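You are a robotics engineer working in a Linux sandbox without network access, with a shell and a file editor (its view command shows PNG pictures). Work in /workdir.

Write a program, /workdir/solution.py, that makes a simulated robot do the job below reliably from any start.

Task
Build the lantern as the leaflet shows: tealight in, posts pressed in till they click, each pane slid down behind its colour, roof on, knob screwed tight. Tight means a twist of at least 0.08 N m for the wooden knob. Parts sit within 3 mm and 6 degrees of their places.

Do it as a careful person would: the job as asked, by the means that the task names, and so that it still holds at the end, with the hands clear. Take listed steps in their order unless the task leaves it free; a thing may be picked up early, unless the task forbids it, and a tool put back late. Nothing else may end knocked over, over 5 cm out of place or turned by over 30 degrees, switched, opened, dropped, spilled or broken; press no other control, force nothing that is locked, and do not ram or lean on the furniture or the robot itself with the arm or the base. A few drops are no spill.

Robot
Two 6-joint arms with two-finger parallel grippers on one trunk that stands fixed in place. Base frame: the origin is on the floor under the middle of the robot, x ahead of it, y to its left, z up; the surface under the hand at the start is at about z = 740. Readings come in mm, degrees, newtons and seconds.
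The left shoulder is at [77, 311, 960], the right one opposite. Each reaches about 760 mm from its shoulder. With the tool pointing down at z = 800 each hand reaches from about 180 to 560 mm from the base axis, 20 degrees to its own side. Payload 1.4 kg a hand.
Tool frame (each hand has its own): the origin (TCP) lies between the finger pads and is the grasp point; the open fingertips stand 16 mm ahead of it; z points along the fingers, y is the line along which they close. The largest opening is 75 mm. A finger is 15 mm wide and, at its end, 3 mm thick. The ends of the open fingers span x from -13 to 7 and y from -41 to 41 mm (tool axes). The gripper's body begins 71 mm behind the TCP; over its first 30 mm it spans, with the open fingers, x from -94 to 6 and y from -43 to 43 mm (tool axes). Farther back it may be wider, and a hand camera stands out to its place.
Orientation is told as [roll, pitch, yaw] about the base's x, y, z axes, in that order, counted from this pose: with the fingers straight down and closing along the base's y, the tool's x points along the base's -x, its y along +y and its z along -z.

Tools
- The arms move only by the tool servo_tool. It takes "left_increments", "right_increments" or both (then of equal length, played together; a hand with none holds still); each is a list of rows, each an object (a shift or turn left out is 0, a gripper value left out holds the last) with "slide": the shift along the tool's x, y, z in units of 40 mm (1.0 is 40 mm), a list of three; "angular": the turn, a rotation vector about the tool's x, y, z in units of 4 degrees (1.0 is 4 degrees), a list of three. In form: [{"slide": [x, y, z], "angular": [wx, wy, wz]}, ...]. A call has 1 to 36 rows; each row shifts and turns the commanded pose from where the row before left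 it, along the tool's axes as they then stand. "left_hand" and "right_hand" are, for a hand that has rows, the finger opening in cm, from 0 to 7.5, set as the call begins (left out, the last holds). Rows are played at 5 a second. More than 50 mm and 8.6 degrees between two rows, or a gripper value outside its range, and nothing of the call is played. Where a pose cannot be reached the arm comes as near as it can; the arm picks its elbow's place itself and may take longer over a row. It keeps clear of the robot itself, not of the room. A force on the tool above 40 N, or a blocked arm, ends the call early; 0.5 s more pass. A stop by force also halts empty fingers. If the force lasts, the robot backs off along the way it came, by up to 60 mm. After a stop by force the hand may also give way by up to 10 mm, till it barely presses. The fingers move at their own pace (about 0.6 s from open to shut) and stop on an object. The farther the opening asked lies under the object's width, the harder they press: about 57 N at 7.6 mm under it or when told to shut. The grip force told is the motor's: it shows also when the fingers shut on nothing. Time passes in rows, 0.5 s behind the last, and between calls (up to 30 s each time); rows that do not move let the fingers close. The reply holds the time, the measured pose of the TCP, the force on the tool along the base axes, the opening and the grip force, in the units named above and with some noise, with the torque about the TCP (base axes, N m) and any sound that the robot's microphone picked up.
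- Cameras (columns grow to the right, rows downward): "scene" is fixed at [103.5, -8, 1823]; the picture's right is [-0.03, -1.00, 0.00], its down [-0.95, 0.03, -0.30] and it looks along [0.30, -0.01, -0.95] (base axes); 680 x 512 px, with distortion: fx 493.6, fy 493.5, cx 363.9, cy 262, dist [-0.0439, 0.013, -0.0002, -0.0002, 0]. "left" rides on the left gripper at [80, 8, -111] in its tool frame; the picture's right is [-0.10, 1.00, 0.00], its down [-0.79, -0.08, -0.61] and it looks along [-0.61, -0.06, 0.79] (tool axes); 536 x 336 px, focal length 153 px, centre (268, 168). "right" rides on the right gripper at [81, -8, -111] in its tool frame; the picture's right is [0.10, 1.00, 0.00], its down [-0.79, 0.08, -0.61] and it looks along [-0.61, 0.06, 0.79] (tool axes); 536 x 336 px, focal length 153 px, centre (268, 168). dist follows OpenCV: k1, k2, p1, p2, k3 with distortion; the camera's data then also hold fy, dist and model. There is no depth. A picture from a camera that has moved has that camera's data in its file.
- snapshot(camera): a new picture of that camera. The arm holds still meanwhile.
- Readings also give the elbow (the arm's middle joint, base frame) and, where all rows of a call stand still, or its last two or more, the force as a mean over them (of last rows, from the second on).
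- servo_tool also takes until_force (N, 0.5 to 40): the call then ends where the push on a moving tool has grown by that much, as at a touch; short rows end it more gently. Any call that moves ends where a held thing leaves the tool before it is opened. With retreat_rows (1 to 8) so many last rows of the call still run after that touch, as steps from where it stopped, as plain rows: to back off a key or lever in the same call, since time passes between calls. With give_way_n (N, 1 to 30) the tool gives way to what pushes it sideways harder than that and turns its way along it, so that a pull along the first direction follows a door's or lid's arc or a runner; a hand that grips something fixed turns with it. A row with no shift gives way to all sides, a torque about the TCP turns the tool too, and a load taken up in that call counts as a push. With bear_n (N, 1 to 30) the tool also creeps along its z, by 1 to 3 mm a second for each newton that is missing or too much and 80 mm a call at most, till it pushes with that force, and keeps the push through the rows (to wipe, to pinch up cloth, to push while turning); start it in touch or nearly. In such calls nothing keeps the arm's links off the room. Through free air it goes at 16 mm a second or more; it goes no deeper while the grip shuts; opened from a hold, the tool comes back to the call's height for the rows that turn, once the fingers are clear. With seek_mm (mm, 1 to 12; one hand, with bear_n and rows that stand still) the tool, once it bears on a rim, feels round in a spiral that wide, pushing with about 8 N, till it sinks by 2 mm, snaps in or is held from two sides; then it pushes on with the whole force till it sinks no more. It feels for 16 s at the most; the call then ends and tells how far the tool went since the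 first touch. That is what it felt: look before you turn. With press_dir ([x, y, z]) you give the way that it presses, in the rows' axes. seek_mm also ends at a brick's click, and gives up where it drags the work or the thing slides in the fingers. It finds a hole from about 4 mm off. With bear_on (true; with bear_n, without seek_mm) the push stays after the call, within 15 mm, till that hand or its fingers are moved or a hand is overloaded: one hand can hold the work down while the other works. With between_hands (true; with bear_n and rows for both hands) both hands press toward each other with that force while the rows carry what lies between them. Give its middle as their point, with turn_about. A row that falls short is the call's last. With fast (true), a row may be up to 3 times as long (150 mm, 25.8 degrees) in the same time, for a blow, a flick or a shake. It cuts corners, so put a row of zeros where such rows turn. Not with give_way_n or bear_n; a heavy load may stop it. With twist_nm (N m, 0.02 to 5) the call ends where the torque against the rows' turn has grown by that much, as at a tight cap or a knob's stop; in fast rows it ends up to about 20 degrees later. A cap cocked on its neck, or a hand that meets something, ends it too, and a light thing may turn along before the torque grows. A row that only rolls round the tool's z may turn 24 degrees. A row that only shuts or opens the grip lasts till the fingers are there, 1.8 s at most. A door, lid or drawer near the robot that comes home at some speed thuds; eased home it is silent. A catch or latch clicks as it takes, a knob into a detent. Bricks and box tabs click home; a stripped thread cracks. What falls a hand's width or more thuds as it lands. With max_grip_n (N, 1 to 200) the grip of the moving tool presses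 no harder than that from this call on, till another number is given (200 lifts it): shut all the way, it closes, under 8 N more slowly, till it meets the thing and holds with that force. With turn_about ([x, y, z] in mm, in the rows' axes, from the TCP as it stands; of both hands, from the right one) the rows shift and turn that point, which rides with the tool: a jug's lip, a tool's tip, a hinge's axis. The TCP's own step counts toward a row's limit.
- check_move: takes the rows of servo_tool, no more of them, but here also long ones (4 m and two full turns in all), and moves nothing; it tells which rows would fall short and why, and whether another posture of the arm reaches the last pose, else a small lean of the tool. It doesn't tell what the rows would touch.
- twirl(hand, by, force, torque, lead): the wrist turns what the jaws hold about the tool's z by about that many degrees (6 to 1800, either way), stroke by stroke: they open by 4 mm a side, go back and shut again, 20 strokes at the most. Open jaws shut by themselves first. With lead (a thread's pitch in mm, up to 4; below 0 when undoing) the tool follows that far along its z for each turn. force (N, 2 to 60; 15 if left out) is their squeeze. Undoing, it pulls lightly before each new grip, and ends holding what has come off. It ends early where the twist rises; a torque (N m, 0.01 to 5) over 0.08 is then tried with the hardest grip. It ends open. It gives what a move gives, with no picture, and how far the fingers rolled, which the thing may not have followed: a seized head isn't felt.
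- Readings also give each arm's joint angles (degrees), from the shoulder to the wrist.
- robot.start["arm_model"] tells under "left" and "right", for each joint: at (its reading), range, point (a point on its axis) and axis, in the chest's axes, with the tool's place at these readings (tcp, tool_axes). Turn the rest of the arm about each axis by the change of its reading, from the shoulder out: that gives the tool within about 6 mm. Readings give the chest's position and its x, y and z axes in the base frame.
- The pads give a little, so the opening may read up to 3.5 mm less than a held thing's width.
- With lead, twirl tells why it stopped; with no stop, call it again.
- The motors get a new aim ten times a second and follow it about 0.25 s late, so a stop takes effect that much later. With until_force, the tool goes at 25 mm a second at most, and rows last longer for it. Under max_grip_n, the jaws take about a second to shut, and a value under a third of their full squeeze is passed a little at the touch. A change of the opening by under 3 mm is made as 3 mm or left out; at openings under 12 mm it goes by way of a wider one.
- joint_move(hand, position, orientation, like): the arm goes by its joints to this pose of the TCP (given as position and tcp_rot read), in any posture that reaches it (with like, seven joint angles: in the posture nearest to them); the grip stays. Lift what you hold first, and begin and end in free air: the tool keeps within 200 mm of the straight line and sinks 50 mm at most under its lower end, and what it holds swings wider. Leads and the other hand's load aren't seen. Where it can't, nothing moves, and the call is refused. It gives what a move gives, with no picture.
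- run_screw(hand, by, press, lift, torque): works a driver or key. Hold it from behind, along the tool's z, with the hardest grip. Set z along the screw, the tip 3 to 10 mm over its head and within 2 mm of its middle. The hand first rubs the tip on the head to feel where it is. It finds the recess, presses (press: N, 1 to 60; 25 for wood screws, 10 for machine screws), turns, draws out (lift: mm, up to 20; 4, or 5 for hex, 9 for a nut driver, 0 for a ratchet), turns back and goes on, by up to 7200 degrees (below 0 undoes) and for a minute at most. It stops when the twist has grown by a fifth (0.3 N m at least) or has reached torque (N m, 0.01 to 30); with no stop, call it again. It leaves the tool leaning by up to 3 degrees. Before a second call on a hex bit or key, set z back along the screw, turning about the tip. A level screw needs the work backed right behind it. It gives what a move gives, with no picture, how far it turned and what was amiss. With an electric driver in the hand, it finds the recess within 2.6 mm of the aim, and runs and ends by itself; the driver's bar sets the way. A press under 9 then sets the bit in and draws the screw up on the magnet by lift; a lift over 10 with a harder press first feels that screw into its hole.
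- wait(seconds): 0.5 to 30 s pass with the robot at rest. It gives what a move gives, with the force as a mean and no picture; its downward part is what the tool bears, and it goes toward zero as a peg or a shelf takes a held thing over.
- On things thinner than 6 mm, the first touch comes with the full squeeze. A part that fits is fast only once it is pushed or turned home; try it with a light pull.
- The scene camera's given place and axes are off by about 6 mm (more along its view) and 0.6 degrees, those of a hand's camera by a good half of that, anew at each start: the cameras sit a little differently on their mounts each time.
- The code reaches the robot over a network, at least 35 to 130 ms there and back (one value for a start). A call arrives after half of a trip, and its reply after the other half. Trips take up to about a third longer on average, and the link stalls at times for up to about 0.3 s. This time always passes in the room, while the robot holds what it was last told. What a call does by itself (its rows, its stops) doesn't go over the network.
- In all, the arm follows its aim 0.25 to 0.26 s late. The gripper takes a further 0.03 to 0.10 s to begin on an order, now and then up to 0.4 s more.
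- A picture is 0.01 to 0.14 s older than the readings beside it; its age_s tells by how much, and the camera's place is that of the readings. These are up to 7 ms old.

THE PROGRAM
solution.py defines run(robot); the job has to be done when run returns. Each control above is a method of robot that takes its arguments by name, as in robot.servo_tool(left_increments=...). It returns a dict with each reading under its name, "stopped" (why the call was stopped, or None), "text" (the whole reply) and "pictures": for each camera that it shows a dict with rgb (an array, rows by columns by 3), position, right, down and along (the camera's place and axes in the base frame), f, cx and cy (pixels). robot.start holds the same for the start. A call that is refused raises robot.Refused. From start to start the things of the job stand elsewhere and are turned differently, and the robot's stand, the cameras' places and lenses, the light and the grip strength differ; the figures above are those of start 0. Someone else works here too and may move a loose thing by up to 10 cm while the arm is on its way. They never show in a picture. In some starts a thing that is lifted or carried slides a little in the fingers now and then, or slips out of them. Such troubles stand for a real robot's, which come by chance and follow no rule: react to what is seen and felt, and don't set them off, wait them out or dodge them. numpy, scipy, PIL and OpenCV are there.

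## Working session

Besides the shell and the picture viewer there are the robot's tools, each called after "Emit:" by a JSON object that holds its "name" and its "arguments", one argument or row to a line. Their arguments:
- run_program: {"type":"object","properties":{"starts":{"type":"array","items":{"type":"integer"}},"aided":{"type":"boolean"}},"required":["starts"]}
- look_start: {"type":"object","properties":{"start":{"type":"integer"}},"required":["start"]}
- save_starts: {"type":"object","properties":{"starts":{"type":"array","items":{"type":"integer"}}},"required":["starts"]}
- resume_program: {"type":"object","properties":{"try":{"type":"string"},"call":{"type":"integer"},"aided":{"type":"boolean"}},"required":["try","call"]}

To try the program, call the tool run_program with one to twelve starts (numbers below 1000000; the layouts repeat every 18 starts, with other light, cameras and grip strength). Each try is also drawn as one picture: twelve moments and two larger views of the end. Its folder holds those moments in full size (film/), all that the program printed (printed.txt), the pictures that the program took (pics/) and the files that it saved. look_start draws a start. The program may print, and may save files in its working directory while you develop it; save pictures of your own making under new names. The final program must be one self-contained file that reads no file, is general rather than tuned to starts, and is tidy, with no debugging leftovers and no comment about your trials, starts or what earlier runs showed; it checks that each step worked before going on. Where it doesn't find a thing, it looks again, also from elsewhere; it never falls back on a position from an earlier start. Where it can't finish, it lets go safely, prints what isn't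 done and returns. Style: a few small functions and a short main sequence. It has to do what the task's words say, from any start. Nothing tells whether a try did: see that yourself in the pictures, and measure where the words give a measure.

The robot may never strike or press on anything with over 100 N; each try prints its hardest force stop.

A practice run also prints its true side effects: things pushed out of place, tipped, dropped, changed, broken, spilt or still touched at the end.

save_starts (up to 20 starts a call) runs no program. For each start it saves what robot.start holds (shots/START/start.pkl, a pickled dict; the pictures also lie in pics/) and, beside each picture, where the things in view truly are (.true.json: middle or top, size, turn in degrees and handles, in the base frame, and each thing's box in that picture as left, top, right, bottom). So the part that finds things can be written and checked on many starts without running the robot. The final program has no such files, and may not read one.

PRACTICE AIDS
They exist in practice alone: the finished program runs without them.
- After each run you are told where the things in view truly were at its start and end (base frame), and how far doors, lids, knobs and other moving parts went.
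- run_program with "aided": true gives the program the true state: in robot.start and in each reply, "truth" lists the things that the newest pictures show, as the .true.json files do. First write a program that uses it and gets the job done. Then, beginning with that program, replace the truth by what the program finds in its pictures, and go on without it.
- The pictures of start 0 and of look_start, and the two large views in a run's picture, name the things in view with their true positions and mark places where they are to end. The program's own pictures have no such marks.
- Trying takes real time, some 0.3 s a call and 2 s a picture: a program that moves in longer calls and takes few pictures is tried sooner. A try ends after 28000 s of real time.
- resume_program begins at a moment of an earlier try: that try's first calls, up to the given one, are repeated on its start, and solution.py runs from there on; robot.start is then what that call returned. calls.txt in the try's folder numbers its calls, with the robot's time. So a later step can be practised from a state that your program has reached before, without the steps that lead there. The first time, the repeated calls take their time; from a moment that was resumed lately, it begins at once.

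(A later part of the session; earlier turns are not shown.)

```bash
cd /workdir/src; wc -l *.py; cat a_geo.py b_vis.py c_kit.py
```

```text
  102 a_geo.py
  197 b_vis.py
  122 c_kit.py
  328 d_arm.py
  209 e_find.py
  370 f_job.py
   46 lv.py
   16 odd.py
   14 offline.py
   60 plantest.py
   27 replay.py
    2 sub.py
  124 z_dev.py
 1617 total
"""Builds the lantern: tealight in, posts clicked home, panes behind their colours, roof on, knob screwed tight.

The hands' readings are off by millimetres and degrees, so every picture of a hand's camera is matched against a
model of the kit. That tells where the hand truly is, where the parts lie and how they sit in the fingers.
"""
from contextlib import suppress
from dataclasses import dataclass
from functools import lru_cache
from operator import itemgetter

import cv2
import numpy as np
from scipy.linalg import block_diag
from scipy.optimize import linear_sum_assignment
from scipy.spatial import ConvexHull
from scipy.spatial.transform import Rotation


class Trouble(Exception):
    """A step did not work out."""


# ------------------------------------------------------------------ geometry (mm, degrees, 4 x 4 poses)

DOWN = np.diag([-1.0, 1.0, -1.0])
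first = itemgetter(0)


def rot(vector):
    return Rotation.from_rotvec(vector, degrees=True).as_matrix()


def pose(R=np.eye(3), p=(0, 0, 0)):
    T = np.eye(4)
    T[:3, :3], T[:3, 3] = R, p
    return T


def shift(x=0, y=0, z=0):
    return pose(p=(x, y, z))


def spin(degrees):
    return pose(rot([0, 0, degrees]))


def pitch(degrees):
    return pose(rot([0, degrees, 0]))


def nudge(x):
    """The pose for a shift and a rotation vector, or one pose for each row of them."""
    T = np.tile(np.eye(4), x.shape[:-1] + (1, 1))
    T[..., :3, :3], T[..., :3, 3] = rot(x[..., 3:]), x[..., :3]
    return T


def inv(T):
    return pose(T[:3, :3].T, -T[:3, :3].T @ T[:3, 3])


def gap(A, B):
    """Shift and turn from pose A to pose B, along A's axes."""
    D = inv(A) @ B
    return np.r_[D[:3, 3], Rotation.from_matrix(D[:3, :3]).as_rotvec(degrees=True)]


def apply(T, points):
    return np.asarray(points, float) @ T[:3, :3].T + T[:3, 3]


def norm(v):
    return np.linalg.norm(v, axis=-1)


def unit(v):
    return v / (norm(v)[..., None] + 1e-9)


def grid(*axes):
    return np.stack(np.meshgrid(*axes, indexing="ij"), -1).reshape(-1, len(axes)).astype(float)


def variances(*deviations):
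    return np.diag(np.square(deviations, dtype=float))


def tool(yaw, lean, p=(0, 0, 0)):
    """Fingers down, leaned forward about the closing line, then turned about the vertical."""
    return pose(rot([0, 0, yaw]) @ rot([0, -lean, 0]) @ DOWN, p)


def box(centre, size):
    return grid(*[(-.5, .5)] * 3) * size + centre


def lathe(*rings, n=24):
    """Points of a round body, given as (radius, height) pairs."""
    a = np.arange(n) * 2 * np.pi / n
    return np.vstack([np.c_[r * np.cos(a), r * np.sin(a), np.full(n, z)] for r, z in rings])


# ------------------------------------------------------------------ shapes and pictures

# Each material's red, green and blue, and how far its hue and its brightness may stray.
COLOURS = {name: np.array(values) for name, values in dict(
    red=(145, 35, 27, .15, .8), green=(43, 105, 52, .10, .8), blue=(38, 58, 125, .12, .8),
    yellow=(175, 137, 20, .09, .7), slate=(92, 92, 90, .05, .7), inlay=(205, 165, 100, .05, .5),
    wood=(150, 116, 75, .05, .6), shaded_wood=(110, 85, 55, .06, 1.1), walnut=(48, 33, 22, .09, .75),
    brass=(120, 85, 26, .075, .9), copper=(125, 76, 27, .085, .9), wax=(185, 152, 58, .055, .8),
    finger=(38, 36, 33, .07, .75)).items()}


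def edge_samples(hull, step):
    """Along a convex hull's edges: place, step to the next sample and the normals of the two faces."""
    for face, others in enumerate(hull.neighbors):
        for corner, other in enumerate(others):
            n1, n2 = hull.equations[[face, other], :3]
            if face < other and n1 @ n2 < 0.9999:
                a, b = hull.points[np.delete(hull.simplices[face], corner)]
                n = min(int(np.ceil(norm(b - a) / step - 0.07)), 50)
                yield from (np.concatenate([a + (b - a) * (k + .5) / n, (b - a) / n, n1, n2]) for k in range(n))


class Shape:
    """Convex pieces (points, colour, kind) with samples along their edges.

    A "body" shows its outline and hides what is behind it; a "patch" is flat paint,
    a "line" a thin painted line, and a "block" only hides and stands in the way.
    """

    def __init__(self, *pieces, step=3.0, glare=0.0, plain=False, swell=0.3):
        self.solids, drawn, rim = [], [], []
        self.swell = swell      # by about this many pixels, blur and shine may set its outline off all round
        self.plain = plain      # all of one colour: no edge shows against the shape itself
        self.glare = glare      # a shiny face that is seen more flatly than this only mirrors the room
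        for points, colour, kind in pieces:
            solid = kind in ("body", "block")
            hull = ConvexHull(points if solid else np.vstack([points, points + [0, 0, 0.01]]))
            samples = list(edge_samples(hull, step))
            if solid:
                self.solids.append(np.unique(hull.equations.round(4), axis=0))
                rim += [*points, *[s[:3] for s in samples[::2]]]
            if kind != "block":
                drawn += [np.r_[s, points.mean(0), COLOURS[colour], kind == "line"] for s in samples]
        drawn, self.rim = np.reshape(drawn, (-1, 21)), np.array(rim)
        self.point, self.along, self.n1, self.n2, self.inside = np.split(drawn[:, :15], 5, axis=1)
        self.colour, self.line = drawn[:, 15:20], drawn[:, 20] > 0
        self.middle, self.size = (self.rim.max(0) + self.rim.min(0)) / 2, np.ptp(self.rim, axis=0)

    def hides(self, eye, points):
        """Which points lie behind this shape, seen from the eye (all in the shape's frame)."""
        hidden, end = np.zeros(len(points), bool), 1 - 3 / norm(points - eye)
        for planes in self.solids:
            rate = (points - eye) @ planes[:, :3].T + 1e-9
            t = -(planes[:, :3] @ eye + planes[:, 3] + 0.05) / rate
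            hidden |= np.where(rate < 0, t, 0).max(1).clip(0) < np.minimum(np.where(rate > 0, t, 1).min(1), end)
        return hidden

    def distance(self, points, far=60.0):
        """About how near the nearest of the points comes; below 0 it is inside."""
        points = points[(np.abs(points - self.middle) < self.size / 2 + far).all(1)]
        if not len(points):
            return far
        return min((points @ planes[:, :3].T + planes[:, 3]).max(1).min() for planes in self.solids)


def clearance(a, A, b, B):
    """The gap between shape a at pose A and shape b at pose B."""
    return min(b.distance(apply(inv(B) @ A, a.rim)), a.distance(apply(inv(A) @ B, b.rim)))


def likeness(rgb, colour):
    """1 where a pixel has this material's hue, in light or shade; towards 0 elsewhere."""
    total, wanted = rgb.sum(-1) + 15, colour[..., :3].sum(-1) + 15
    hue = norm((rgb + 5) / total[..., None] - (colour[..., :3] + 5) / wanted[..., None])
    return 1 / (1 + (hue / colour[..., 3]) ** 4 + (np.log(total / wanted) / colour[..., 4]) ** 4)


class View:
    """One picture of a hand's camera: "read" is the camera's pose as told, T its true pose in the kit's frame."""

    def __init__(self, picture, gain=1.0):
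        self.rgb = (picture["rgb"] * gain).astype(np.float32)
        self.light = ((self.rgb / 255 + 0.055) / 1.055) ** 2.4
        self.f, self.centre = picture["f"], np.array([picture["cx"], picture["cy"]]) - 0.5
        axes = np.array([picture["right"], picture["down"], picture["along"]]).T
        self.read = pose(Rotation.from_matrix(axes).as_matrix(), picture["position"])
        self.T, self.blockers, self.maps = self.read, [], {}

    def pixels(self, points):
        return points[..., :2] / np.maximum(points[..., 2:], 1.0) * self.f + self.centre

    def sample(self, image, uv):
        flat = uv.reshape(-1, uv.shape[-2], 2).astype(np.float32)
        out = cv2.remap(image, flat[..., 0], flat[..., 1], cv2.INTER_LINEAR, borderMode=cv2.BORDER_REPLICATE)
        return out.reshape(uv.shape[:-1] + image.shape[2:])

    def like(self, colour):
        """The picture's likeness to a material, a little blurred."""
        if tuple(colour) not in self.maps:
            self.maps[tuple(colour)] = cv2.GaussianBlur(likeness(self.rgb, colour).astype(np.float32), (0, 0), 1)
        return self.maps[tuple(colour)]

    def shows(self, points, but=None):
        """Which points (camera frame) are in the picture and not behind a known thing."""
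        uv = self.pixels(points)
        seen = (points[:, 2] > 20) & (uv > 3).all(1) & (uv < np.array(self.rgb.shape[1::-1]) - 4).all(1)
        for owner, shape, T in self.blockers:
            if owner is not but and seen.any():
                back = inv(T)
                seen[seen] = ~shape.hides(back[:3, 3], apply(back, points[seen]))
        return seen

    def mask(self, points):
        """Look for no edges in front of these points (kit frame)."""
        points = apply(inv(self.T), points)
        self.blockers.append((self, Shape((np.vstack([0.2 * points, 0.3 * points]), None, "block")), np.eye(4)))

    def outline(self, shape, T, owner):
        """The shape's visible outline samples at pose T (camera frame): index, inward normal, weight."""
        eye = inv(T)[:3, 3]
        ray = unit(shape.point - eye)
        index = np.flatnonzero(((ray * shape.n1).sum(1) + shape.glare) * ((ray * shape.n2).sum(1) + shape.glare) < 0)
        index = index[self.shows(apply(T, shape.point[index]), owner) & ~shape.hides(eye, shape.point[index])]
        if shape.plain:
            across = unit(np.cross(ray[index], shape.along[index]))
            across *= np.sign((across * (shape.point - shape.inside)[index]).sum(1))[:, None]
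            index = index[~shape.hides(eye, eye + 3 * (shape.point[index] + across - eye))]
        point, along = apply(T, shape.point[index]), shape.along[index] @ T[:3, :3].T
        step = self.pixels(point + along / 2) - self.pixels(point - along / 2)
        normal = unit(step[:, ::-1] * [1, -1])
        inward = self.pixels(point + unit(apply(T, shape.inside[index]) - point)) - self.pixels(point)
        return index, normal * np.sign((normal * inward).sum(1))[:, None], np.minimum(norm(step) / 3, 1)

    def edges(self, uv, normal, colour, line, reach):
        """How far along each normal the piece's edge lies, and how clearly it shows (0 to 1)."""
        s = np.arange(-reach - 2.5, reach + 2.51, 0.5)
        at = uv[:, None] + s[:, None] * normal[:, None]
        light, like = self.sample(self.light, at), likeness(self.sample(self.rgb, at), colour[:, None])
        level = light[:, 4:-4]
        step = norm(light[:, 6:-2] - light[:, 2:-6])
        ridge = (level - (light[:, 7:-1] + light[:, 1:-7]) / 2).sum(2)
        size = np.where(line[:, None], ridge, step)
        fits = np.where(line[:, None], 1, like[:, 8:] * (1 - 0.8 * like[:, :-8]))
        score = (fits * np.clip(size / (norm(level) + 0.01), 0, 0.5) * np.exp(-.5 * (s[4:-4] / reach) ** 2))[:, 1:-1]
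        score *= (size[:, 1:-1] >= size[:, :-2]) & (size[:, 1:-1] >= size[:, 2:])
        k, i = score.argmax(1) + 1, np.arange(len(uv))
        a, b, c = size[i, k - 1], size[i, k], size[i, k + 1]
        offset = s[k + 4] + 0.25 * np.clip((a - c) / np.minimum(a - 2 * b + c, -1e-9), -1, 1)
        return offset, np.clip((score.max(1) - 0.03) / 0.15, 0, 1)


def fit(terms, prior, x, reaches=(4, 3, 2, 1.5, 1.5), doubt=0.0):
    """Move parameters x until the outlines lie on the pictures' edges.

    terms(x) lists (view, shape, pose in the camera, owner); prior is the covariance of x.
    One more parameter lets all outlines swell or shrink a little.
    Returns x, its covariance and the share of the outline that was found, less a little for an unlikely x.
    """
    known, x = np.linalg.inv(block_diag(prior, terms(x)[0][1].swell ** 2)), np.r_[x, 0]
    for reach in reaches:
        moved = [terms(x[:-1] + 0.01 * e) for e in np.eye(len(prior))]
        rows = [np.zeros((0, len(x) + 3))]
        for n, (view, shape, T, owner) in enumerate(terms(x[:-1])):
            index, normal, weight = view.outline(shape, T, owner)
            if len(index):
                point = shape.point[index]
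                uv = view.pixels(apply(T, point))
                offset, clear = view.edges(uv, normal, shape.colour[index], shape.line[index], reach)
                slope = [((view.pixels(apply(m[n][2], point)) - uv) * normal).sum(1) / 0.01 for m in moved]
                filled = ~shape.line[index]
                rows.append(np.c_[offset - x[-1] * filled, clear, weight, np.array(slope).T, filled])
        rows = np.vstack(rows)
        (offset, clear, weight), J, dx = rows[:, :3].T, rows[:, 3:], np.zeros(len(x))
        for scale in (2, 1.5, 1, 1, 1, 1):
            w = clear * weight / (1 + ((offset - J @ dx) / (scale * reach / 4.5)) ** 2) / 0.5 ** 2
            information = J.T @ (J * w[:, None]) + known
            dx = np.linalg.solve(information, J.T @ (w * offset) - known @ x)
        x = x + dx
    found = weight * np.minimum(1.3 * clear, 1) * (np.abs(offset - J @ dx) < 0.8)
    return x[:-1], np.linalg.inv(information)[:-1, :-1], found.sum() / (weight.sum() + 3) - max(x @ known @ x - 6, 0) * doubt


def search(view, shape, T, candidates, owner):
    """How well each candidate pose (camera frame, turned much like T) has the shape's colours inside its outline."""
    index, normal, weight = view.outline(shape, T, owner)
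    keep = np.flatnonzero(~shape.line[index])
    keep = keep[::1 + len(keep) // 150]
    index, normal, weight = index[keep], normal[keep], weight[keep]
    uv = view.pixels(shape.point[index] @ candidates[:, :3, :3].transpose(0, 2, 1) + candidates[:, None, :3, 3])
    score = np.zeros(len(candidates))
    for colour in np.unique(shape.colour[index], axis=0):
        own = (shape.colour[index] == colour).all(1)
        inside, outside = (view.sample(view.like(colour), uv[:, own] + side * normal[own]) for side in (2, -2))
        score += (inside - outside).clip(0) @ weight[own]
    return score / (weight.sum() + 3)


# ------------------------------------------------------------------ the kit and the hand
# The kit's frame stays with the board. Its origin is the middle of the lantern base's top as first seen;
# z is up and x points away from the robot.

TABLE_HEIGHT = 740.0                # about, in the robot's frame
BOARD_TOP, TABLE_TOP = -20.0, -29.0
SOCKET = 44.15                      # the posts stand at +-SOCKET in x and y
BAR = 57.3                          # the middle of a colour bar
PANE_COLOURS = ("red", "green", "blue", "yellow")
POST_RACK = [(68.0, 135.0 + 60 * k) for k in range(4)]
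PANE_RACK = [(55.2, -160.0), (55.2, -270.0), (-45.0, -165.0), (-45.0, -275.0)]

BOARD = Shape((box([0, 0.5, -24.5], [209.7, 800, 9]), "shaded_wood", "body"),
              (box([0, 0.5, BOARD_TOP], [209.7, 800, 0]), "wood", "patch"),
              (box([68.2, 226, -13.9], [35.7, 221, 12.2]), "walnut", "body"),
              *[(box([x, y, -12.2], [19.6, 79.5, 15.6]), "walnut", "body") for x, y in PANE_RACK])
# What the hands keep off: the table, the leaflet behind the board and the room beyond the board's left end.
SURROUNDINGS = Shape((box([0, 0, TABLE_TOP - 30], [1400, 1800, 60]), None, "block"),
                     (np.vstack([box([255, 40, TABLE_TOP], [250, 420, 0]), box([340, 40, 240], [80, 420, 0])]), None, "block"),
                     (box([-50, 650, 0], [360, 290, 80]), None, "block"))
TRUNK = Shape((box([0, 0, 1000], [220, 800, 800]), None, "block"))     # in the robot's frame


def base_shape(sides):
    """The slate base; sides names its colour bars counter-clockwise from +x."""
    pieces = [(box([0, 0, -10], [136, 136, 20]), "slate", "body"), (lathe((22.8, 0.2), n=48), "inlay", "line")]
    for k, colour in enumerate(sides):
        pieces += [(apply(spin(90 * k), box([BAR, 0, 0.2], [16, 60, 0])), colour, "patch"),
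                   (apply(spin(90 * k), box([SOCKET, SOCKET, 0.2], [14, 14, 0])), "inlay", "line")]
    return Shape(*pieces)


def ground(points):
    """The height of the base, the board or the table under these points."""
    off = np.abs(points[..., :2])
    return np.select([(off < 68).all(-1), (off < BOARD.size[:2] / 2).all(-1)], [0, BOARD_TOP], TABLE_TOP)


@dataclass
class Kind:
    """How one kind of part looks and is handled; poses are in the part's frame, with z along its axis."""
    shape: Shape
    colour: str
    symmetry: float     # it looks the same after this turn about its axis
    rests: list         # the attitudes in which it may be found
    grips: list         # the tool's poses for holding it, the better ones first
    width: float        # the fingers' opening as they hold it
    opening: float      # and as they come and go
    squeeze: float      # N
    entry: float        # this high above its place it first meets it
    lift: float = 36.0  # the fingers come and go straight up, by this much
    tilt: float = 2.0   # how far it may lean at rest
    spare: tuple = ()   # more grips, which only serve to move it about while it lies


def turned(step, end, attitude=np.eye(4)):
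    return [spin(a) @ attitude for a in np.arange(0, end, step)]


def across(heights, back):
    """Grips across a lying part at these points of its axis, with the TCP so far short of it."""
    return [tool(0, lean, (0, 0, z)) @ shift(z=-back) @ spin(roll)
            for z in heights for lean in (90, 65, 115, 45, 135) for roll in (0, 180)]


TEALIGHT = Kind(
    Shape((lathe((19.5, 0), (19.5, 14.5)), "wax", "block"), (lathe((18.9, 14.6), n=32), "wax", "patch"), swell=1),
    "wax", 20, [np.eye(4)], [tool(0, 25, (-5, 0, 23)), tool(0, 12, (-2, 0, 23)), tool(0, 35, (-7, 0, 22.4))],
    width=38, opening=62, squeeze=15, entry=5, tilt=12)
POST = Kind(
    Shape((box([0, 0, 50], [16, 16, 100]), "brass", "body"), (box([0, 0, -4], [10, 10, 8]), "brass", "body"), plain=True),
    "brass", 90, turned(15, 360, pitch(90)),
    [tool(0, lean, (-2, 0, 68)) for lean in (50, 40, 60)] + [tool(0, lean, (-10, 0, z)) @ spin(roll) for roll in (0, 180)
                                                             for lean, z in ((65, 72), (78, 78), (90, 86))],
    width=15.3, opening=30, squeeze=200, entry=9, lift=56, spare=across((50, 75, 25), 11))
PANES = {colour: Kind(
    Shape((box([0, 0, 49], [3, 78, 98]), colour, "body"), glare=0.12), colour, 180,
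    turned(15, 360, pitch(90)),
    [tool(90, lean, (0, y, z))
     for lean, y, z in ((35, 0, 72), (43, 6, 72), (57, 15, 80), (27, -3, 72), (63, 15.5, 86), (18, -8, 72))],
    width=2.1, opening=30, squeeze=200, entry=100, lift=50) for colour in PANE_COLOURS}
ROOF = Kind(
    Shape((np.vstack([box([0, 0, 3.5], [114, 114, 7]), box([0, 0, 29], [34, 34, 0])]), "copper", "body"),
          (lathe((15, 29), (15, 47)), "copper", "body"), (lathe((2.5, 47), (2.5, 57), n=8), "copper", "block"), glare=0.28),
    "copper", 90,
    turned(10, 90), [spin(yaw) @ tool(0, 50, (-4, 0, 44)) for yaw in (0, 20, -20, 45)],
    width=28.6, opening=55, squeeze=200, entry=6)
KNOB = Kind(
    Shape((lathe((13, 0), (13, 14)), "walnut", "body"),
          (lathe(*[(13 * np.cos(a), 21 + 13 * np.sin(a)) for a in np.radians(np.arange(-30, 90, 15))]), "walnut", "body"),
          plain=True),
    "walnut", 15, [np.eye(4)] + turned(15, 360, pitch(90)),
    [tool(0, 40, (-3, 0, 19.5)), tool(0, 60, (-6, 0, 14)), tool(0, 75, (-6, 0, 12)), tool(0, 88, (-6, 0, 11)),
     tool(0, 90, (-6, 0, 19)) @ spin(180), tool(0, 88, (-12, 0, 13)), tool(0, 90, (-12, 0, 17)) @ spin(180)],
    width=25, opening=39, squeeze=30, entry=3, spare=across([21], 7))

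# A finger's cross-sections: z, front x, back x, inner y and outer y (beyond half the opening).
FINGER = np.array([[15.5, 5.1, -5.3, 0.1, 3.1], [5, 5.5, -14.8, 0.1, 4.4], [-6, 5.9, -23.7, 0.3, 5.7],
                   [-23, 7.1, -38.1, 1.2, 10.2], [-40, 7, -52.1, 2, 17.9], [-60, 8, -72, 2.5, 24.5],
                   [-71, 8, -92, 2.5, 25]])


def finger_pieces(opening, kind, grow=0.0, sections=FINGER):
    pieces = []
    for side in (1, -1):
        cuts = [[[x + dx, side * (opening / 2 + y + dy), z + grow] for x, dx, y, dy in (
            (front, grow, inner, -grow), (front, grow, outer, grow), (back, -grow, inner, -grow), (back, -grow, inner, grow + .5))]
            for z, front, back, inner, outer in sections]
        pieces += [(np.array(a + b), "finger", kind) for a, b in zip(cuts, cuts[1:])]
    return pieces


@lru_cache(None)
def hand_shape(opening, camera_side=0):
    """The hand as it hides things from its own camera or, with that camera and its stalk, as it takes up room."""
    body = [box([-44, 0, -86], [104, 100, 42]), box([-45, 0, -180], [76, 76, 160])]
    if camera_side:
        camera = np.array([86.7, 8.7 * camera_side, -119.7])
        body += [apply(pitch(-37.7), box(0, 28)) + camera, np.vstack([box(camera, 14), box([-20, 0, -130], 14)])]
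    return Shape(*finger_pieces(opening, "block", 0 if camera_side else 1.5), *[(b, None, "block") for b in body], step=5)
```

```bash
cd /workdir/src; cat d_arm.py e_find.py
```

```text
# ------------------------------------------------------------------ the arms

DETOURS = [(0, 0, 40), (0, 0, 80), (-50, 0, 40), (-50, 0, 100), (0, 50, 50), (-110, 0, 50), (-40, -50, 50), (0, 0, 140)]
STIFFNESS = np.array([4.5, 4.5, 10, 0.23, 0.21, 0.18])      # of the joints, in N m a degree


class Kinematics:
    JOINTS = [0, 1, 3, 4, 5, 6]

    def __init__(self, start, side):
        model, chest = start["arm_model"][side], np.array(start["chest position"])
        self.at, self.range, self.point, self.axis = (np.array(model[k], float)[self.JOINTS]
                                                      for k in ("at", "range", "point", "axis"))
        self.point, self.axis = self.point + chest, unit(self.axis)
        self.range[2, 0] = 20       # the arm never straightens its elbow more than this
        self.easy = self.range + [12, -12]
        self.home = pose(Rotation.from_matrix(np.array(model["tool_axes"]).T).as_matrix(), chest + model["tcp"])

    def forward(self, q):
        """The tool's pose, and how it shifts and turns along its own axes for a degree of each joint."""
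        T, points, axes = np.eye(4), [], []
        for point, axis, R in zip(self.point, self.axis, rot(self.axis * (q - self.at)[:, None])):
            points.append(apply(T, point))
            axes.append(T[:3, :3] @ axis)
            T = T @ pose(R, point - R @ point)
        T = T @ self.home
        shifts = np.radians(np.cross(axes, T[:3, 3] - np.array(points)))
        return T, np.hstack([shifts @ T[:3, :3], np.array(axes) @ T[:3, :3]]).T

    def solve(self, goal, q):
        """Joint angles for a pose and the degrees left to the nearest limit (below 0: out of reach)."""
        scale = np.array([1, 1, 1, 4, 4, 4.0])
        for _ in range(20):
            T, J = self.forward(q)
            error, J = gap(T, goal) * scale, J * scale[:, None]
            if norm(error) < 0.1:
                return q, min((q - self.range[:, 0]).min(), (self.range[:, 1] - q).min())
            for _ in range(2):      # the second time without the joints that stand at their limits
                step = np.linalg.solve(J.T @ J + 0.05 * np.eye(6), J.T @ error)
                J = J * (np.clip(q + step, *self.range.T) != q)
            q = np.clip(q + step * 30 / max(30, np.abs(step).max()), *self.range.T)
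        return q, -norm(error)


class Drift:
    """Learns how the true tool pose differs from its reading: joint offsets, a misplaced kit and a smooth rest."""

    def __init__(self):
        self.seen = []

    @staticmethod
    def causes(T, J):
        R, kit = T[:3, :3], np.zeros((6, 6))
        kit[:3, :3], kit[3:, 3:] = R.T, R.T
        kit[:3, 3:] = R.T @ np.radians(np.cross(np.eye(3), T[:3, 3])).T
        return np.hstack([J * [1, 1, 1.2, 2, 2, 3], kit * [12, 12, 5, .3, .3, 3], np.diag([1.5, 1.5, 1.5, .5, .5, .5])])

    @staticmethod
    def covariance(q1, causes1, q2, causes2):
        near = np.exp(-.5 * (norm(q1[:, None] - q2) / 30) ** 2)
        return causes1 @ causes2.T + np.kron(near, variances(1, 1, 1, .2, .2, .2))

    def add(self, q, causes, error, spread):
        self.seen = self.seen[:4] + self.seen[4:][-45:] + [(q, causes, error, spread)]
        q, causes, error, spread = zip(*self.seen)
        self.q, self.all_causes = np.array(q), np.vstack(causes)
        play = np.r_[np.full(len(q) - 1, 0.4), 0.15] ** 2
        noise = block_diag(*spread) + np.kron(np.diag(play), variances(1, 1, 1, .25, .25, .25))
        self.inverse = np.linalg.inv(self.covariance(self.q, self.all_causes, self.q, self.all_causes) + noise)
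        self.weights = self.inverse @ np.concatenate(error)

    def predict(self, q, causes):
        own = self.covariance(q[None], causes, q[None], causes)
        if not self.seen:
            return np.zeros(6), own
        cross = self.covariance(q[None], causes, self.q, self.all_causes)
        return cross @ self.weights, own - cross @ self.inverse @ cross.T


class Arm:
    """One arm and its camera. Poses given to it are true poses in the kit's frame."""

    def __init__(self, robot, side, bench):
        self.robot, self.side, self.bench = robot, side, bench
        self.sign = 1 if side == "left" else -1
        self.kin, self.drift = Kinematics(robot.start, side), Drift()
        self.clicked = False
        self.note(robot.start)
        self.command, self.opening, self.gains = self.reading, 75, []
        self.mount = self.given_mount = inv(self.reading) @ View(robot.start["pictures"][side]).read

    def note(self, reply):
        turn = Rotation.from_euler("xyz", reply[self.side + "_tcp_rot"], degrees=True).as_matrix()
        self.reading = pose(turn @ DOWN, reply[self.side + "_position"])
        self.q = np.array(reply[self.side + "_joint angles"])[Kinematics.JOINTS]
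        self.width, self.reply = reply[self.side + "_grip_width"], reply
        self.clicked |= "snap" in reply.get("text", "")

    def estimate(self, reading, q):
        """The reading in the kit's frame, what may set the tool off it, and by how much (mean and covariance)."""
        T = inv(self.bench.frame) @ reading
        causes = Drift.causes(T, self.kin.forward(q)[1])
        return (T, causes) + self.drift.predict(q, causes)

    def truly(self, reading, q):
        T, _, error, _ = self.estimate(reading, q)
        return T @ nudge(error)

    @property
    def T(self):
        return self.truly(self.reading, self.q)

    @property
    def lag(self):
        """How far the tool stays above its aim: friction, and whatever it bears on."""
        return self.reading[2, 3] - self.command[2, 3]

    @property
    def other(self):
        return self.bench.right if self is self.bench.left else self.bench.left

    @property
    def load(self):
        return next((part for part in self.bench.parts if part.carrier is self), None)

    def aim(self, goal):
        """The reading at which the tool truly is at the goal, its joint angles and their margin."""
        reading, q = self.bench.frame @ goal, self.kin.at
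        for _ in range(3):
            q, margin = self.kin.solve(reading, q)
            if margin < -60:
                break
            reading = self.bench.frame @ goal @ inv(nudge(self.estimate(reading, q)[2]))
        return reading, q, margin

    def room(self, T, opening, but=None, load=None):
        """How far the hand at pose T, and its load, stay from everything else."""
        own = [(hand_shape(round(opening), self.sign), T)] + ([(load.shape, T @ load.local)] if load else [])
        things = [(SURROUNDINGS, np.eye(4)), (TRUNK, inv(self.bench.frame))]
        things += [(p.shape, p.T) for p in self.bench.known() if p not in (but, load)]
        other = hand_shape(round(self.other.width), -self.sign), self.other.T
        return min(min(clearance(*mine, *other) - 25, *[clearance(*mine, *thing) for thing in things]) for mine in own)

    def effort(self, goals, opening, but=None, slack=0):
        """How awkward these poses are, from want of room or of reach; infinite where they cannot be had."""
        room = margin = 30
        for goal in goals:
            room = min(room, self.room(goal, opening, but) + slack)
            margin = min(margin, self.aim(goal)[2] + slack) if room > -1 else 0
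            if margin < 2:
                return np.inf
        return 6 * np.exp(-room / 2.5) + 15 / margin

    def play(self, waypoints, step=30.0, turn=7.0, rest=0, **options):
        """Run the commanded pose through the waypoints (readings) in straight pieces."""
        path = [self.command]
        for goal in waypoints:
            start, d = path[-1], gap(path[-1], goal)
            n = int(np.ceil(max(norm(d[:3]) / step, norm(d[3:]) / turn, 1e-3)))
            for k in range(n):      # the robot takes a row in tenths of a mm and hundredths of a degree
                row = gap(path[-1], start @ nudge(d * (k + 1) / n))
                path.append(path[-1] @ nudge(np.r_[row[:3].round(1), row[3:].round(2)]))
        path += [path[-1]] * rest
        options[self.side + "_hand"] = self.opening / 10
        for k in range(0, len(path) - 1, 36):
            part = path[k:k + 37]
            rows = [{"slide": (d[:3] / 40).tolist(), "angular": (d[3:] / 4).tolist()} for d in map(gap, part, part[1:])]
            try:
                reply = self.robot.servo_tool(**{self.side + "_increments": rows}, **options)
            except self.robot.Refused as refusal:
                raise Trouble(f"a move of the {self.side} arm was refused ({refusal})") from None
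            self.note(reply)
            self.other.note(reply)
            short = "out of reach" in reply["text"]
            self.command = self.reading if short or reply["stopped"] else part[-1]
            if short or reply["stopped"] and "twist_nm" not in options:
                raise Trouble(f"the {self.side} arm " + ("cannot reach its aim" if short else "met something"))

    def line(self, *goals, **options):
        self.play([self.aim(goal)[0] for goal in goals], **options)

    def swing(self, q):
        """Go by the joints, so that every pose on the way is within reach."""
        steps = np.linspace(self.q, q, int(np.abs(q - self.q).max() / 6) + 2)[1:]
        self.play([self.kin.forward(s)[0] for s in steps], step=45, turn=8.4)

    def scout(self, stops):
        """Along a way through these joint angles: the stretch, the pose and the share of the wanted room that it lacks."""
        stretch, steps = zip(*[(k + 1, q) for k, (a, b) in enumerate(zip(stops, stops[1:]))
                               for q in np.linspace(a, b, int(np.abs(b - a).max() / 3) + 2)])
        path = np.array([self.truly(self.kin.forward(q)[0], q) for q in steps])
        room = np.array([self.room(T, max(self.opening, self.width), load=self.load) for T in path])
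        wanted = np.minimum(*[room[k] - 2 + 0.2 * norm(path[:, :3, 3] - path[k, :3, 3]) for k in (0, -1)]).clip(max=20)
        return stops, stretch, path, ((wanted - room) / wanted.clip(5)).clip(0)

    def travel(self, goal):
        """Go to the goal directly or, where things stand in the way, over and round them."""
        _, end, margin = self.aim(goal)
        stops, stretch, path, lack = self.scout([self.q, end])
        for _ in range(3):
            ways, k = [(stops, stretch, path, lack)], lack.argmax()
            for x, y, z in DETOURS:
                if ways[-1][-1].max() > 0.1:
                    via = np.clip(self.aim(shift(x, y * self.sign, z) @ path[k])[1], *self.kin.easy.T)
                    ways.append(self.scout(stops[:stretch[k]] + [via] + stops[stretch[k]:]))
            stops, stretch, path, lack = min(ways, key=lambda way: norm(way[-1].clip(0.1) - 0.1))
        if margin < 0 or lack.max() > 0.6:
            raise Trouble(f"the {self.side} arm finds no free way")
        for q in stops[1:]:
            self.swing(q)

    def settle(self, goal, within=0.7):
        """Trim the command until friction no longer keeps the tool off the goal."""
        for _ in range(3):
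            error = gap(self.T, goal)
            if norm(error[:3]) > within or norm(error[3:]) > within:
                self.play([self.command @ nudge(0.7 * error)])

    def lead(self, force):
        """By how much the command must lead, along the tool's axes, for the soft joints to push with this force."""
        J = self.kin.forward(self.q)[1]
        return J @ (np.degrees(J[:3].T @ self.T[:3, :3].T @ force) / 1000 / STIFFNESS)

    def ease(self):
        """Stop pushing."""
        if norm(gap(self.command, self.reading)) > 0.1:
            self.play([self.reading], step=5)

    def fingers(self, opening, **options):
        self.opening = opening
        self.play([], rest=5, **options)

    def snapshot(self):
        view = View(self.robot.snapshot(camera=self.side)["pictures"][self.side], np.median(self.gains or [1], axis=0))
        self.reading = view.read @ inv(self.given_mount)
        return view

    def find_fingers(self, views):
        """The camera sits a little off its given place: measure by how much from the fingers' outline."""
        fingers, given = Shape(*finger_pieces(self.width, "body", sections=FINGER[:5]), step=2), inv(self.given_mount)
        tries = grid(*[np.arange(-8, 8.1, 1.6)] * 2, np.arange(-18, 18.1, 3), [0], [0], [0])
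        x = tries[sum(search(view, fingers, given, nudge(tries) @ given, self) for view in views).argmax(), :3]
        x, _, found = fit(lambda x: [(view, fingers, shift(*x) @ given, self) for view in views], variances(3, 3, 6), x)
        self.mount = self.given_mount @ shift(*-x)
        return found > 0.25

    def furnish(self, view, camera):
        """Give a picture its camera's pose, and tell it what may hide things in it."""
        view.T, hands = camera, {self: inv(self.mount), self.other: inv(camera) @ self.other.T}
        view.blockers = [(arm, hand_shape(round(arm.width)), T) for arm, T in hands.items()]
        view.blockers += [(p, p.shape, hands[p.carrier] @ p.local if p.carrier in hands else inv(camera) @ p.T)
                          for p in self.bench.known()]

    def locate(self, view):
        """Find where the camera and the lantern's base stand from the kit's edges, and learn from it."""
        T, causes, error, spread = self.estimate(self.reading, self.q)
        board, base, x = self.bench.board, self.bench.base, np.zeros(9)
        prior = block_diag(4 * spread + variances(1, 1, 1, .3, .3, .3), base.spread)

        def camera(x):
            return T @ nudge(error + x[:6]) @ self.mount

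        def base_pose(x):
            return base.T @ shift(x[6], x[7]) @ spin(x[8])

        def terms(x):
            return [(view, BOARD, inv(camera(x)), board), (view, base.shape, inv(camera(x)) @ base_pose(x), base)]

        self.furnish(view, camera(x))
        if np.trace(spread[3:, 3:]) > 1:
            turns = nudge(grid([0], [0], [0], *[np.arange(-7, 7.1)] * 2, np.arange(-6, 6.1, 2)))
            best = turns[sum(search(view, shape, P, turns @ P, owner) for _, shape, P, owner in terms(x)).argmax()]
            x[:6] = gap(T, camera(x) @ inv(best) @ inv(self.mount)) - error
            x = fit(terms, prior, x, (7, 6, 5, 4))[0]
            self.furnish(view, camera(x))
        x, spread, view.found = fit(terms, prior, x)
        if view.found > 0.35:
            self.drift.add(self.q, causes, error + x[:6], spread[:6, :6])
            base.local, base.spread = base_pose(x), spread[6:, 6:] + variances(.3, .3, .2)
        self.furnish(view, self.T @ self.mount)
        return view

    def balance(self, view):
        """The board's wood tells this camera's colour cast and brightness."""
        wood = apply(inv(view.T), grid(np.arange(-90, 91, 15), np.arange(-390, 391, 15), [BOARD_TOP]))
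        wood = view.pixels(wood[view.shows(wood)])
        if len(wood) > 60 and view.found > 0.35:
            gain = COLOURS["wood"][:3] / np.median(view.sample(view.rgb, wood), 0)
            self.gains.append(gain * np.median(self.gains or [1], axis=0))

    def look(self):
        view = self.locate(self.snapshot())
        self.balance(view)
        return view


class Part:
    """A thing that rides with its carrier (the base or a hand) or stands by itself; its pose is None till it is found."""

    def __init__(self, name, shape, T=None, kind=None, home=None):
        self.name, self.shape, self.kind, self.home = name, shape, kind, home
        self.carrier, self.local, self.spread = None, T, variances(1, 1, 1, 1, 1, 1)
        self.source = self.grip = None      # where and how it was last taken

    @property
    def T(self):
        return self.carrier.T @ self.local if self.carrier else self.local

    @property
    def is_pane(self):
        return self.kind.colour in PANE_COLOURS

    def put(self, T, carrier=None):
        self.carrier, self.local = carrier, inv(carrier.T) @ T if carrier else T


class Bench:
    """The two arms and what is known of the kit."""

    def __init__(self, robot):
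        self.frame, self.parts = np.eye(4), []
        self.board, self.base = Part("board", BOARD, np.eye(4)), None
        self.left, self.right = Arm(robot, "left", self), Arm(robot, "right", self)

    def known(self):
        return [part for part in [self.board, self.base] + self.parts if part.local is not None]


# ------------------------------------------------------------------ finding things

SURE = 0.4      # a thing is there when this share of its outline shows
DRAWS = np.random.default_rng(0).normal(size=(2000, 6)) * np.linspace(0, 2, 2000)[:, None]


def base_in(view, height):
    """The base's frame and its bar colours, from four patches at this height round a square of the right size."""
    spots = []
    for colour in PANE_COLOURS:
        _, _, stats, middles = cv2.connectedComponentsWithStats((view.like(COLOURS[colour]) > 0.3).astype(np.uint8))
        middles = middles[1:][stats[1:, cv2.CC_STAT_AREA] >= 8][:20]
        rays = np.c_[(middles - view.centre) / view.f, np.ones(len(middles))] @ view.T[:3, :3].T
        spots.append(view.T[:3, 3] + rays * (height - view.T[2, 3]) / np.minimum(rays[:, 2:], -1e-3))
    if min(map(len, spots)) == 0:
        return None
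    picks = grid(*[range(len(s)) for s in spots]).astype(int)
    points = np.stack([s[picks[:, k]] for k, s in enumerate(spots)], 1)
    spokes = (points - points.mean(1, keepdims=True)) @ [1, 1j, 0]
    yaw = np.angle((spokes ** 4).sum(1)) / 4
    side = np.round((np.angle(spokes) - yaw[:, None]) / (np.pi / 2)).astype(int) % 4
    error = np.abs(spokes - BAR * np.exp(1j * (yaw[:, None] + side * np.pi / 2))).max(1)
    error[(np.sort(side) != np.arange(4)).any(1)] = np.inf
    k = error.argmin()
    if error[k] > 14:
        return None
    return shift(*points[k].mean(0)) @ spin(np.degrees(yaw[k])), [PANE_COLOURS[i] for i in np.argsort(side[k])]


def match(views, part, T, spread, frame=None):
    """The pose near T in which the part fits the pictures best: (share of its outline found, pose, covariance).

    Shifts and turns count along the axes of the frame, by default level ones through the part's middle.
    """
    frame = shift(*apply(T, part.shape.middle)) if frame is None else frame
    tries = DRAWS @ np.linalg.cholesky(spread).T

    def moved(x):
        return frame @ nudge(x) @ inv(frame) @ T

    def terms(x):
        return [(view, part.shape, inv(view.T) @ moved(x), part) for view in views]

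    score = sum(search(view, part.shape, P, inv(view.T) @ moved(tries), part) for view, _, P, _ in terms(tries[0]))
    near, best = (fit(terms, spread, tries[k], doubt=0.012) for k in (0, score.argmax()))
    x, spread, found = best if best[2] > near[2] + 0.05 else near
    return found, moved(x), spread


def recheck(views, part, T, narrow, wide, frame=None):
    """Like match, but stay close to T unless the pictures clearly show the part elsewhere."""
    kept, moved = (match(views, part, T, spread, frame) for spread in (narrow, wide))
    return moved if moved[0] > kept[0] + 0.1 else kept


def follow_base(view, base):
    """The base is loose as well: go by its bars where they show it clearly better than its last place does."""
    seen = base_in(view, 0)
    if seen and 6 < norm(gap(base.T, seen[0])) < 130:
        old, new = (match([view], base, T, variances(3, 3, .1, .1, .1, 3)) for T in (base.T, seen[0]))
        if new[0] > max(old[0] + 0.2, SURE):
            base.local, base.spread = new[1], variances(2, 2, 2)


def resting(part, attitude, place):
    """The part's pose when it lies in this attitude with its middle over the place."""
    x, y, _ = place - apply(attitude, part.shape.middle)
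    return shift(x, y, ground(place) - apply(attitude, part.shape.rim)[:, 2].min()) @ attitude


def guess(view, part):
    """Poses on the ground that suit a whole picture, best first: patches of the part's colour, tried in every attitude."""
    xs, ys, size = np.arange(-220, 141, 5), np.arange(-600, 601, 5), np.median(part.shape.size)
    places = grid(xs, ys, [0])
    places[:, 2] = ground(places) + 12
    points = apply(inv(view.T), places)
    beyond = points * (1 + 10 / (view.T[2, 3] - places[:, 2:]))     # where the same rays all but meet the ground
    like = view.sample(view.like(COLOURS[part.kind.colour]), view.pixels(points))
    like *= view.shows(beyond, part) & (norm(points) < 400)
    narrow, wide = (cv2.GaussianBlur(like.reshape(len(xs), -1), (0, 0), size / k).ravel() for k in (20, 6))
    patches, guesses = narrow - wide, []
    offsets = nudge(grid(*[np.linspace(-1, 1, 13) * (10 + size / 6)] * 2, *[[0]] * 4))
    for _ in range(5):
        place = places[patches.argmax()]
        patches[norm(places - place) < size] = -1
        for attitude in part.kind.rests:
            tries = offsets @ resting(part, attitude, place)
            score = search(view, part.shape, inv(view.T) @ tries[len(tries) // 2], inv(view.T) @ tries, part)
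            guesses.append((score.max(), tries[score.argmax()]))
    return [T for _, T in sorted(guesses, key=first, reverse=True)]


def spot(view, part, likely, least):
    """Search a picture for a loose part. Once it has been handled, it may also have come to lie on top of something."""
    def has_room(T):
        return all(clearance(part.shape, shift(z=9) @ T, shape, view.T @ P) > -2
                   for owner, shape, P in view.blockers if owner is not part)

    spread, handled, guesses = variances(4, 4, 2, part.kind.tilt, part.kind.tilt, 6), part.source is not None, []
    for T in guess(view, part):
        ray = view.T[:3, 3] - apply(T, part.shape.middle)
        ray /= ray[2]
        for P in [shift(*ray * z) @ T for z in ((0, 8, 16) if handled else (0,))]:
            if len(guesses) < 6 and has_room(P):
                guesses.append(match([view], part, P, spread + handled * block_diag(np.outer(ray, ray) * 36, variances(7, 7, 0))))
                break
    matches = [match([view], part, T, spread) for T in likely] + [m for m in guesses if has_room(m[1])]
    found, T, spread = max(matches, key=first, default=(0, None, None))
    if found > least:
        part.put(T)
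        part.spread = spread
    return found > least


def sight(camera, part):
    """The direction from the part to the camera, along the part's axes."""
    return unit(apply(inv(part.T), camera[:3, 3]) - part.shape.middle)


def edge_on(camera, part):
    """A pane that is seen from its edge tells next to nothing of where it is."""
    return part.is_pane and abs(sight(camera, part)[0]) < 0.24


def confirm(view, part):
    """May a part still be about where it was? If so, take over what the picture adds."""
    if edge_on(view.T, part):
        return True
    spread = part.spread + variances(1, 1, .7, .5, .5, .5)
    found, T, spread = recheck([view], part, part.T, spread, spread + variances(4, 4, .7, 2, 2, 3))
    if found > SURE:
        part.put(T, part.carrier)
        part.spread = spread
    return found > SURE


def look_at(arm, part, point, distance, yaw):
    """Take a picture that shows the point clear of the fingers, from about this distance and direction."""
    choices = []
    for turn, lean in grid(np.arange(-90, 91, 30), (10, 25, 40, 55)):
        camera = tool(turn, lean) @ arm.mount
        goal = tool(turn, lean, point - apply(camera, unit(np.array([0, -0.3, 1])) * distance))
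        effort = arm.effort([goal], arm.width) + abs(turn - yaw) / 60 + lean / 30
        if part.local is not None:      # a pane is best seen on its face, and a post's peg from the side
            camera = goal @ arm.mount
            effort += 9 * edge_on(camera, part) + 6 * (part.kind is POST) * abs(sight(camera, part)[2])
        choices.append((effort, goal))
    effort, goal = min(choices, key=first)
    if effort == np.inf:
        raise Trouble(f"the {arm.side} camera cannot get there")
    arm.travel(goal)
    return arm.look()


def find(arm, part):
    """Look for a part from one place after another, and then once more from close by."""
    likely = [T for T in (part.T, part.source) if T is not None]
    places = [apply(T, part.shape.middle) for T in likely]
    places += [np.array([x, y * arm.sign, BOARD_TOP]) for x, y in ((10, 340), (0, 440), (-20, 220), (-100, 330), (0, 40))]
    for k, place in enumerate(places * 2):
        part.put(None)
        yaw, least = (0, SURE + 0.1) if k < len(places) else (-45 * arm.sign, SURE)
        with suppress(Trouble):
            if spot(look_at(arm, part, place, 270, yaw), part, likely, SURE):
                close = look_at(arm, part, apply(part.T, part.shape.middle), 140 + part.shape.size.max() / 2, yaw)
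                if spot(close, part, [part.T], least):
                    return
    part.put(None)
    raise Trouble(f"the {part.name} is nowhere to be seen")


def survey(bench):
    """Find the base, get to know the hands' cameras and see which pane stands in which rack."""
    arms, views = (bench.right, bench.left), {}
    for k, (yaw, x, y) in enumerate(((-30, 380, 220), (-10, 400, 130), (-40, 340, 150), (0, 330, 200), (-20, 430, 170))):
        for arm in arms:
            arm.swing(arm.aim(tool(yaw * arm.sign, 25, (x, y * arm.sign, 950)))[1])
            views.setdefault(arm, [View(arm.robot.start["pictures"][arm.side])]).append(arm.snapshot())
        seen = [base for arm in arms for view in views[arm][1:] if (base := base_in(view, TABLE_HEIGHT - TABLE_TOP))]
        if k > 0 and seen and all([arm.find_fingers(views[arm]) for arm in arms]):
            break
    if not seen:
        raise Trouble("the lantern's base is nowhere to be seen")
    bench.frame, sides = seen[-1]
    bench.base = Part("base", base_shape(sides), np.eye(4))
    bench.base.spread = variances(1, 1, 1)

    corners = [(1, -1), (1, 1), (-1, -1), (-1, 1)]
    posts = [Part("post", POST.shape, shift(x, y, -8), POST, shift(i * SOCKET, j * SOCKET, -1))
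             for (x, y), (i, j) in zip(POST_RACK, corners)]
    slots = [shift(x, y, BOARD_TOP) @ pitch(2.7) for x, y in PANE_RACK]
    panes = [Part(colour + " pane", PANES[colour].shape, slot, PANES[colour], spin(90 * k) @ shift(SOCKET))
             for k, (colour, slot) in enumerate(zip(sides, slots))]
    bench.parts = [Part("tealight", TEALIGHT.shape, None, TEALIGHT, shift(z=-5)), *posts, *panes,
                   Part("roof", ROOF.shape, None, ROOF, shift(z=94)), Part("knob", KNOB.shape, None, KNOB, shift(z=141))]

    for arm in arms[::-1]:
        views = []
        for yaw, lean, x, y, z in ((-25, 10, -100, 150, 220), (-50, 35, -40, 140, 170), (10, 30, -70, 200, 190)):
            arm.swing(arm.aim(tool(yaw * arm.sign, lean, (x, y * arm.sign, z)))[1])
            views.append(arm.look())
        if not arm.drift.seen:
            raise Trouble("the board cannot be made out")
    scores = [[sum(search(view, pane.shape, inv(view.T) @ owner.T, inv(view.T) @ owner.T[None], owner)[0] for view in views)
               for owner in panes] for pane in panes]
    for pane, k in zip(panes, linear_sum_assignment(scores, maximize=True)[1]):
        pane.put(slots[k])
```

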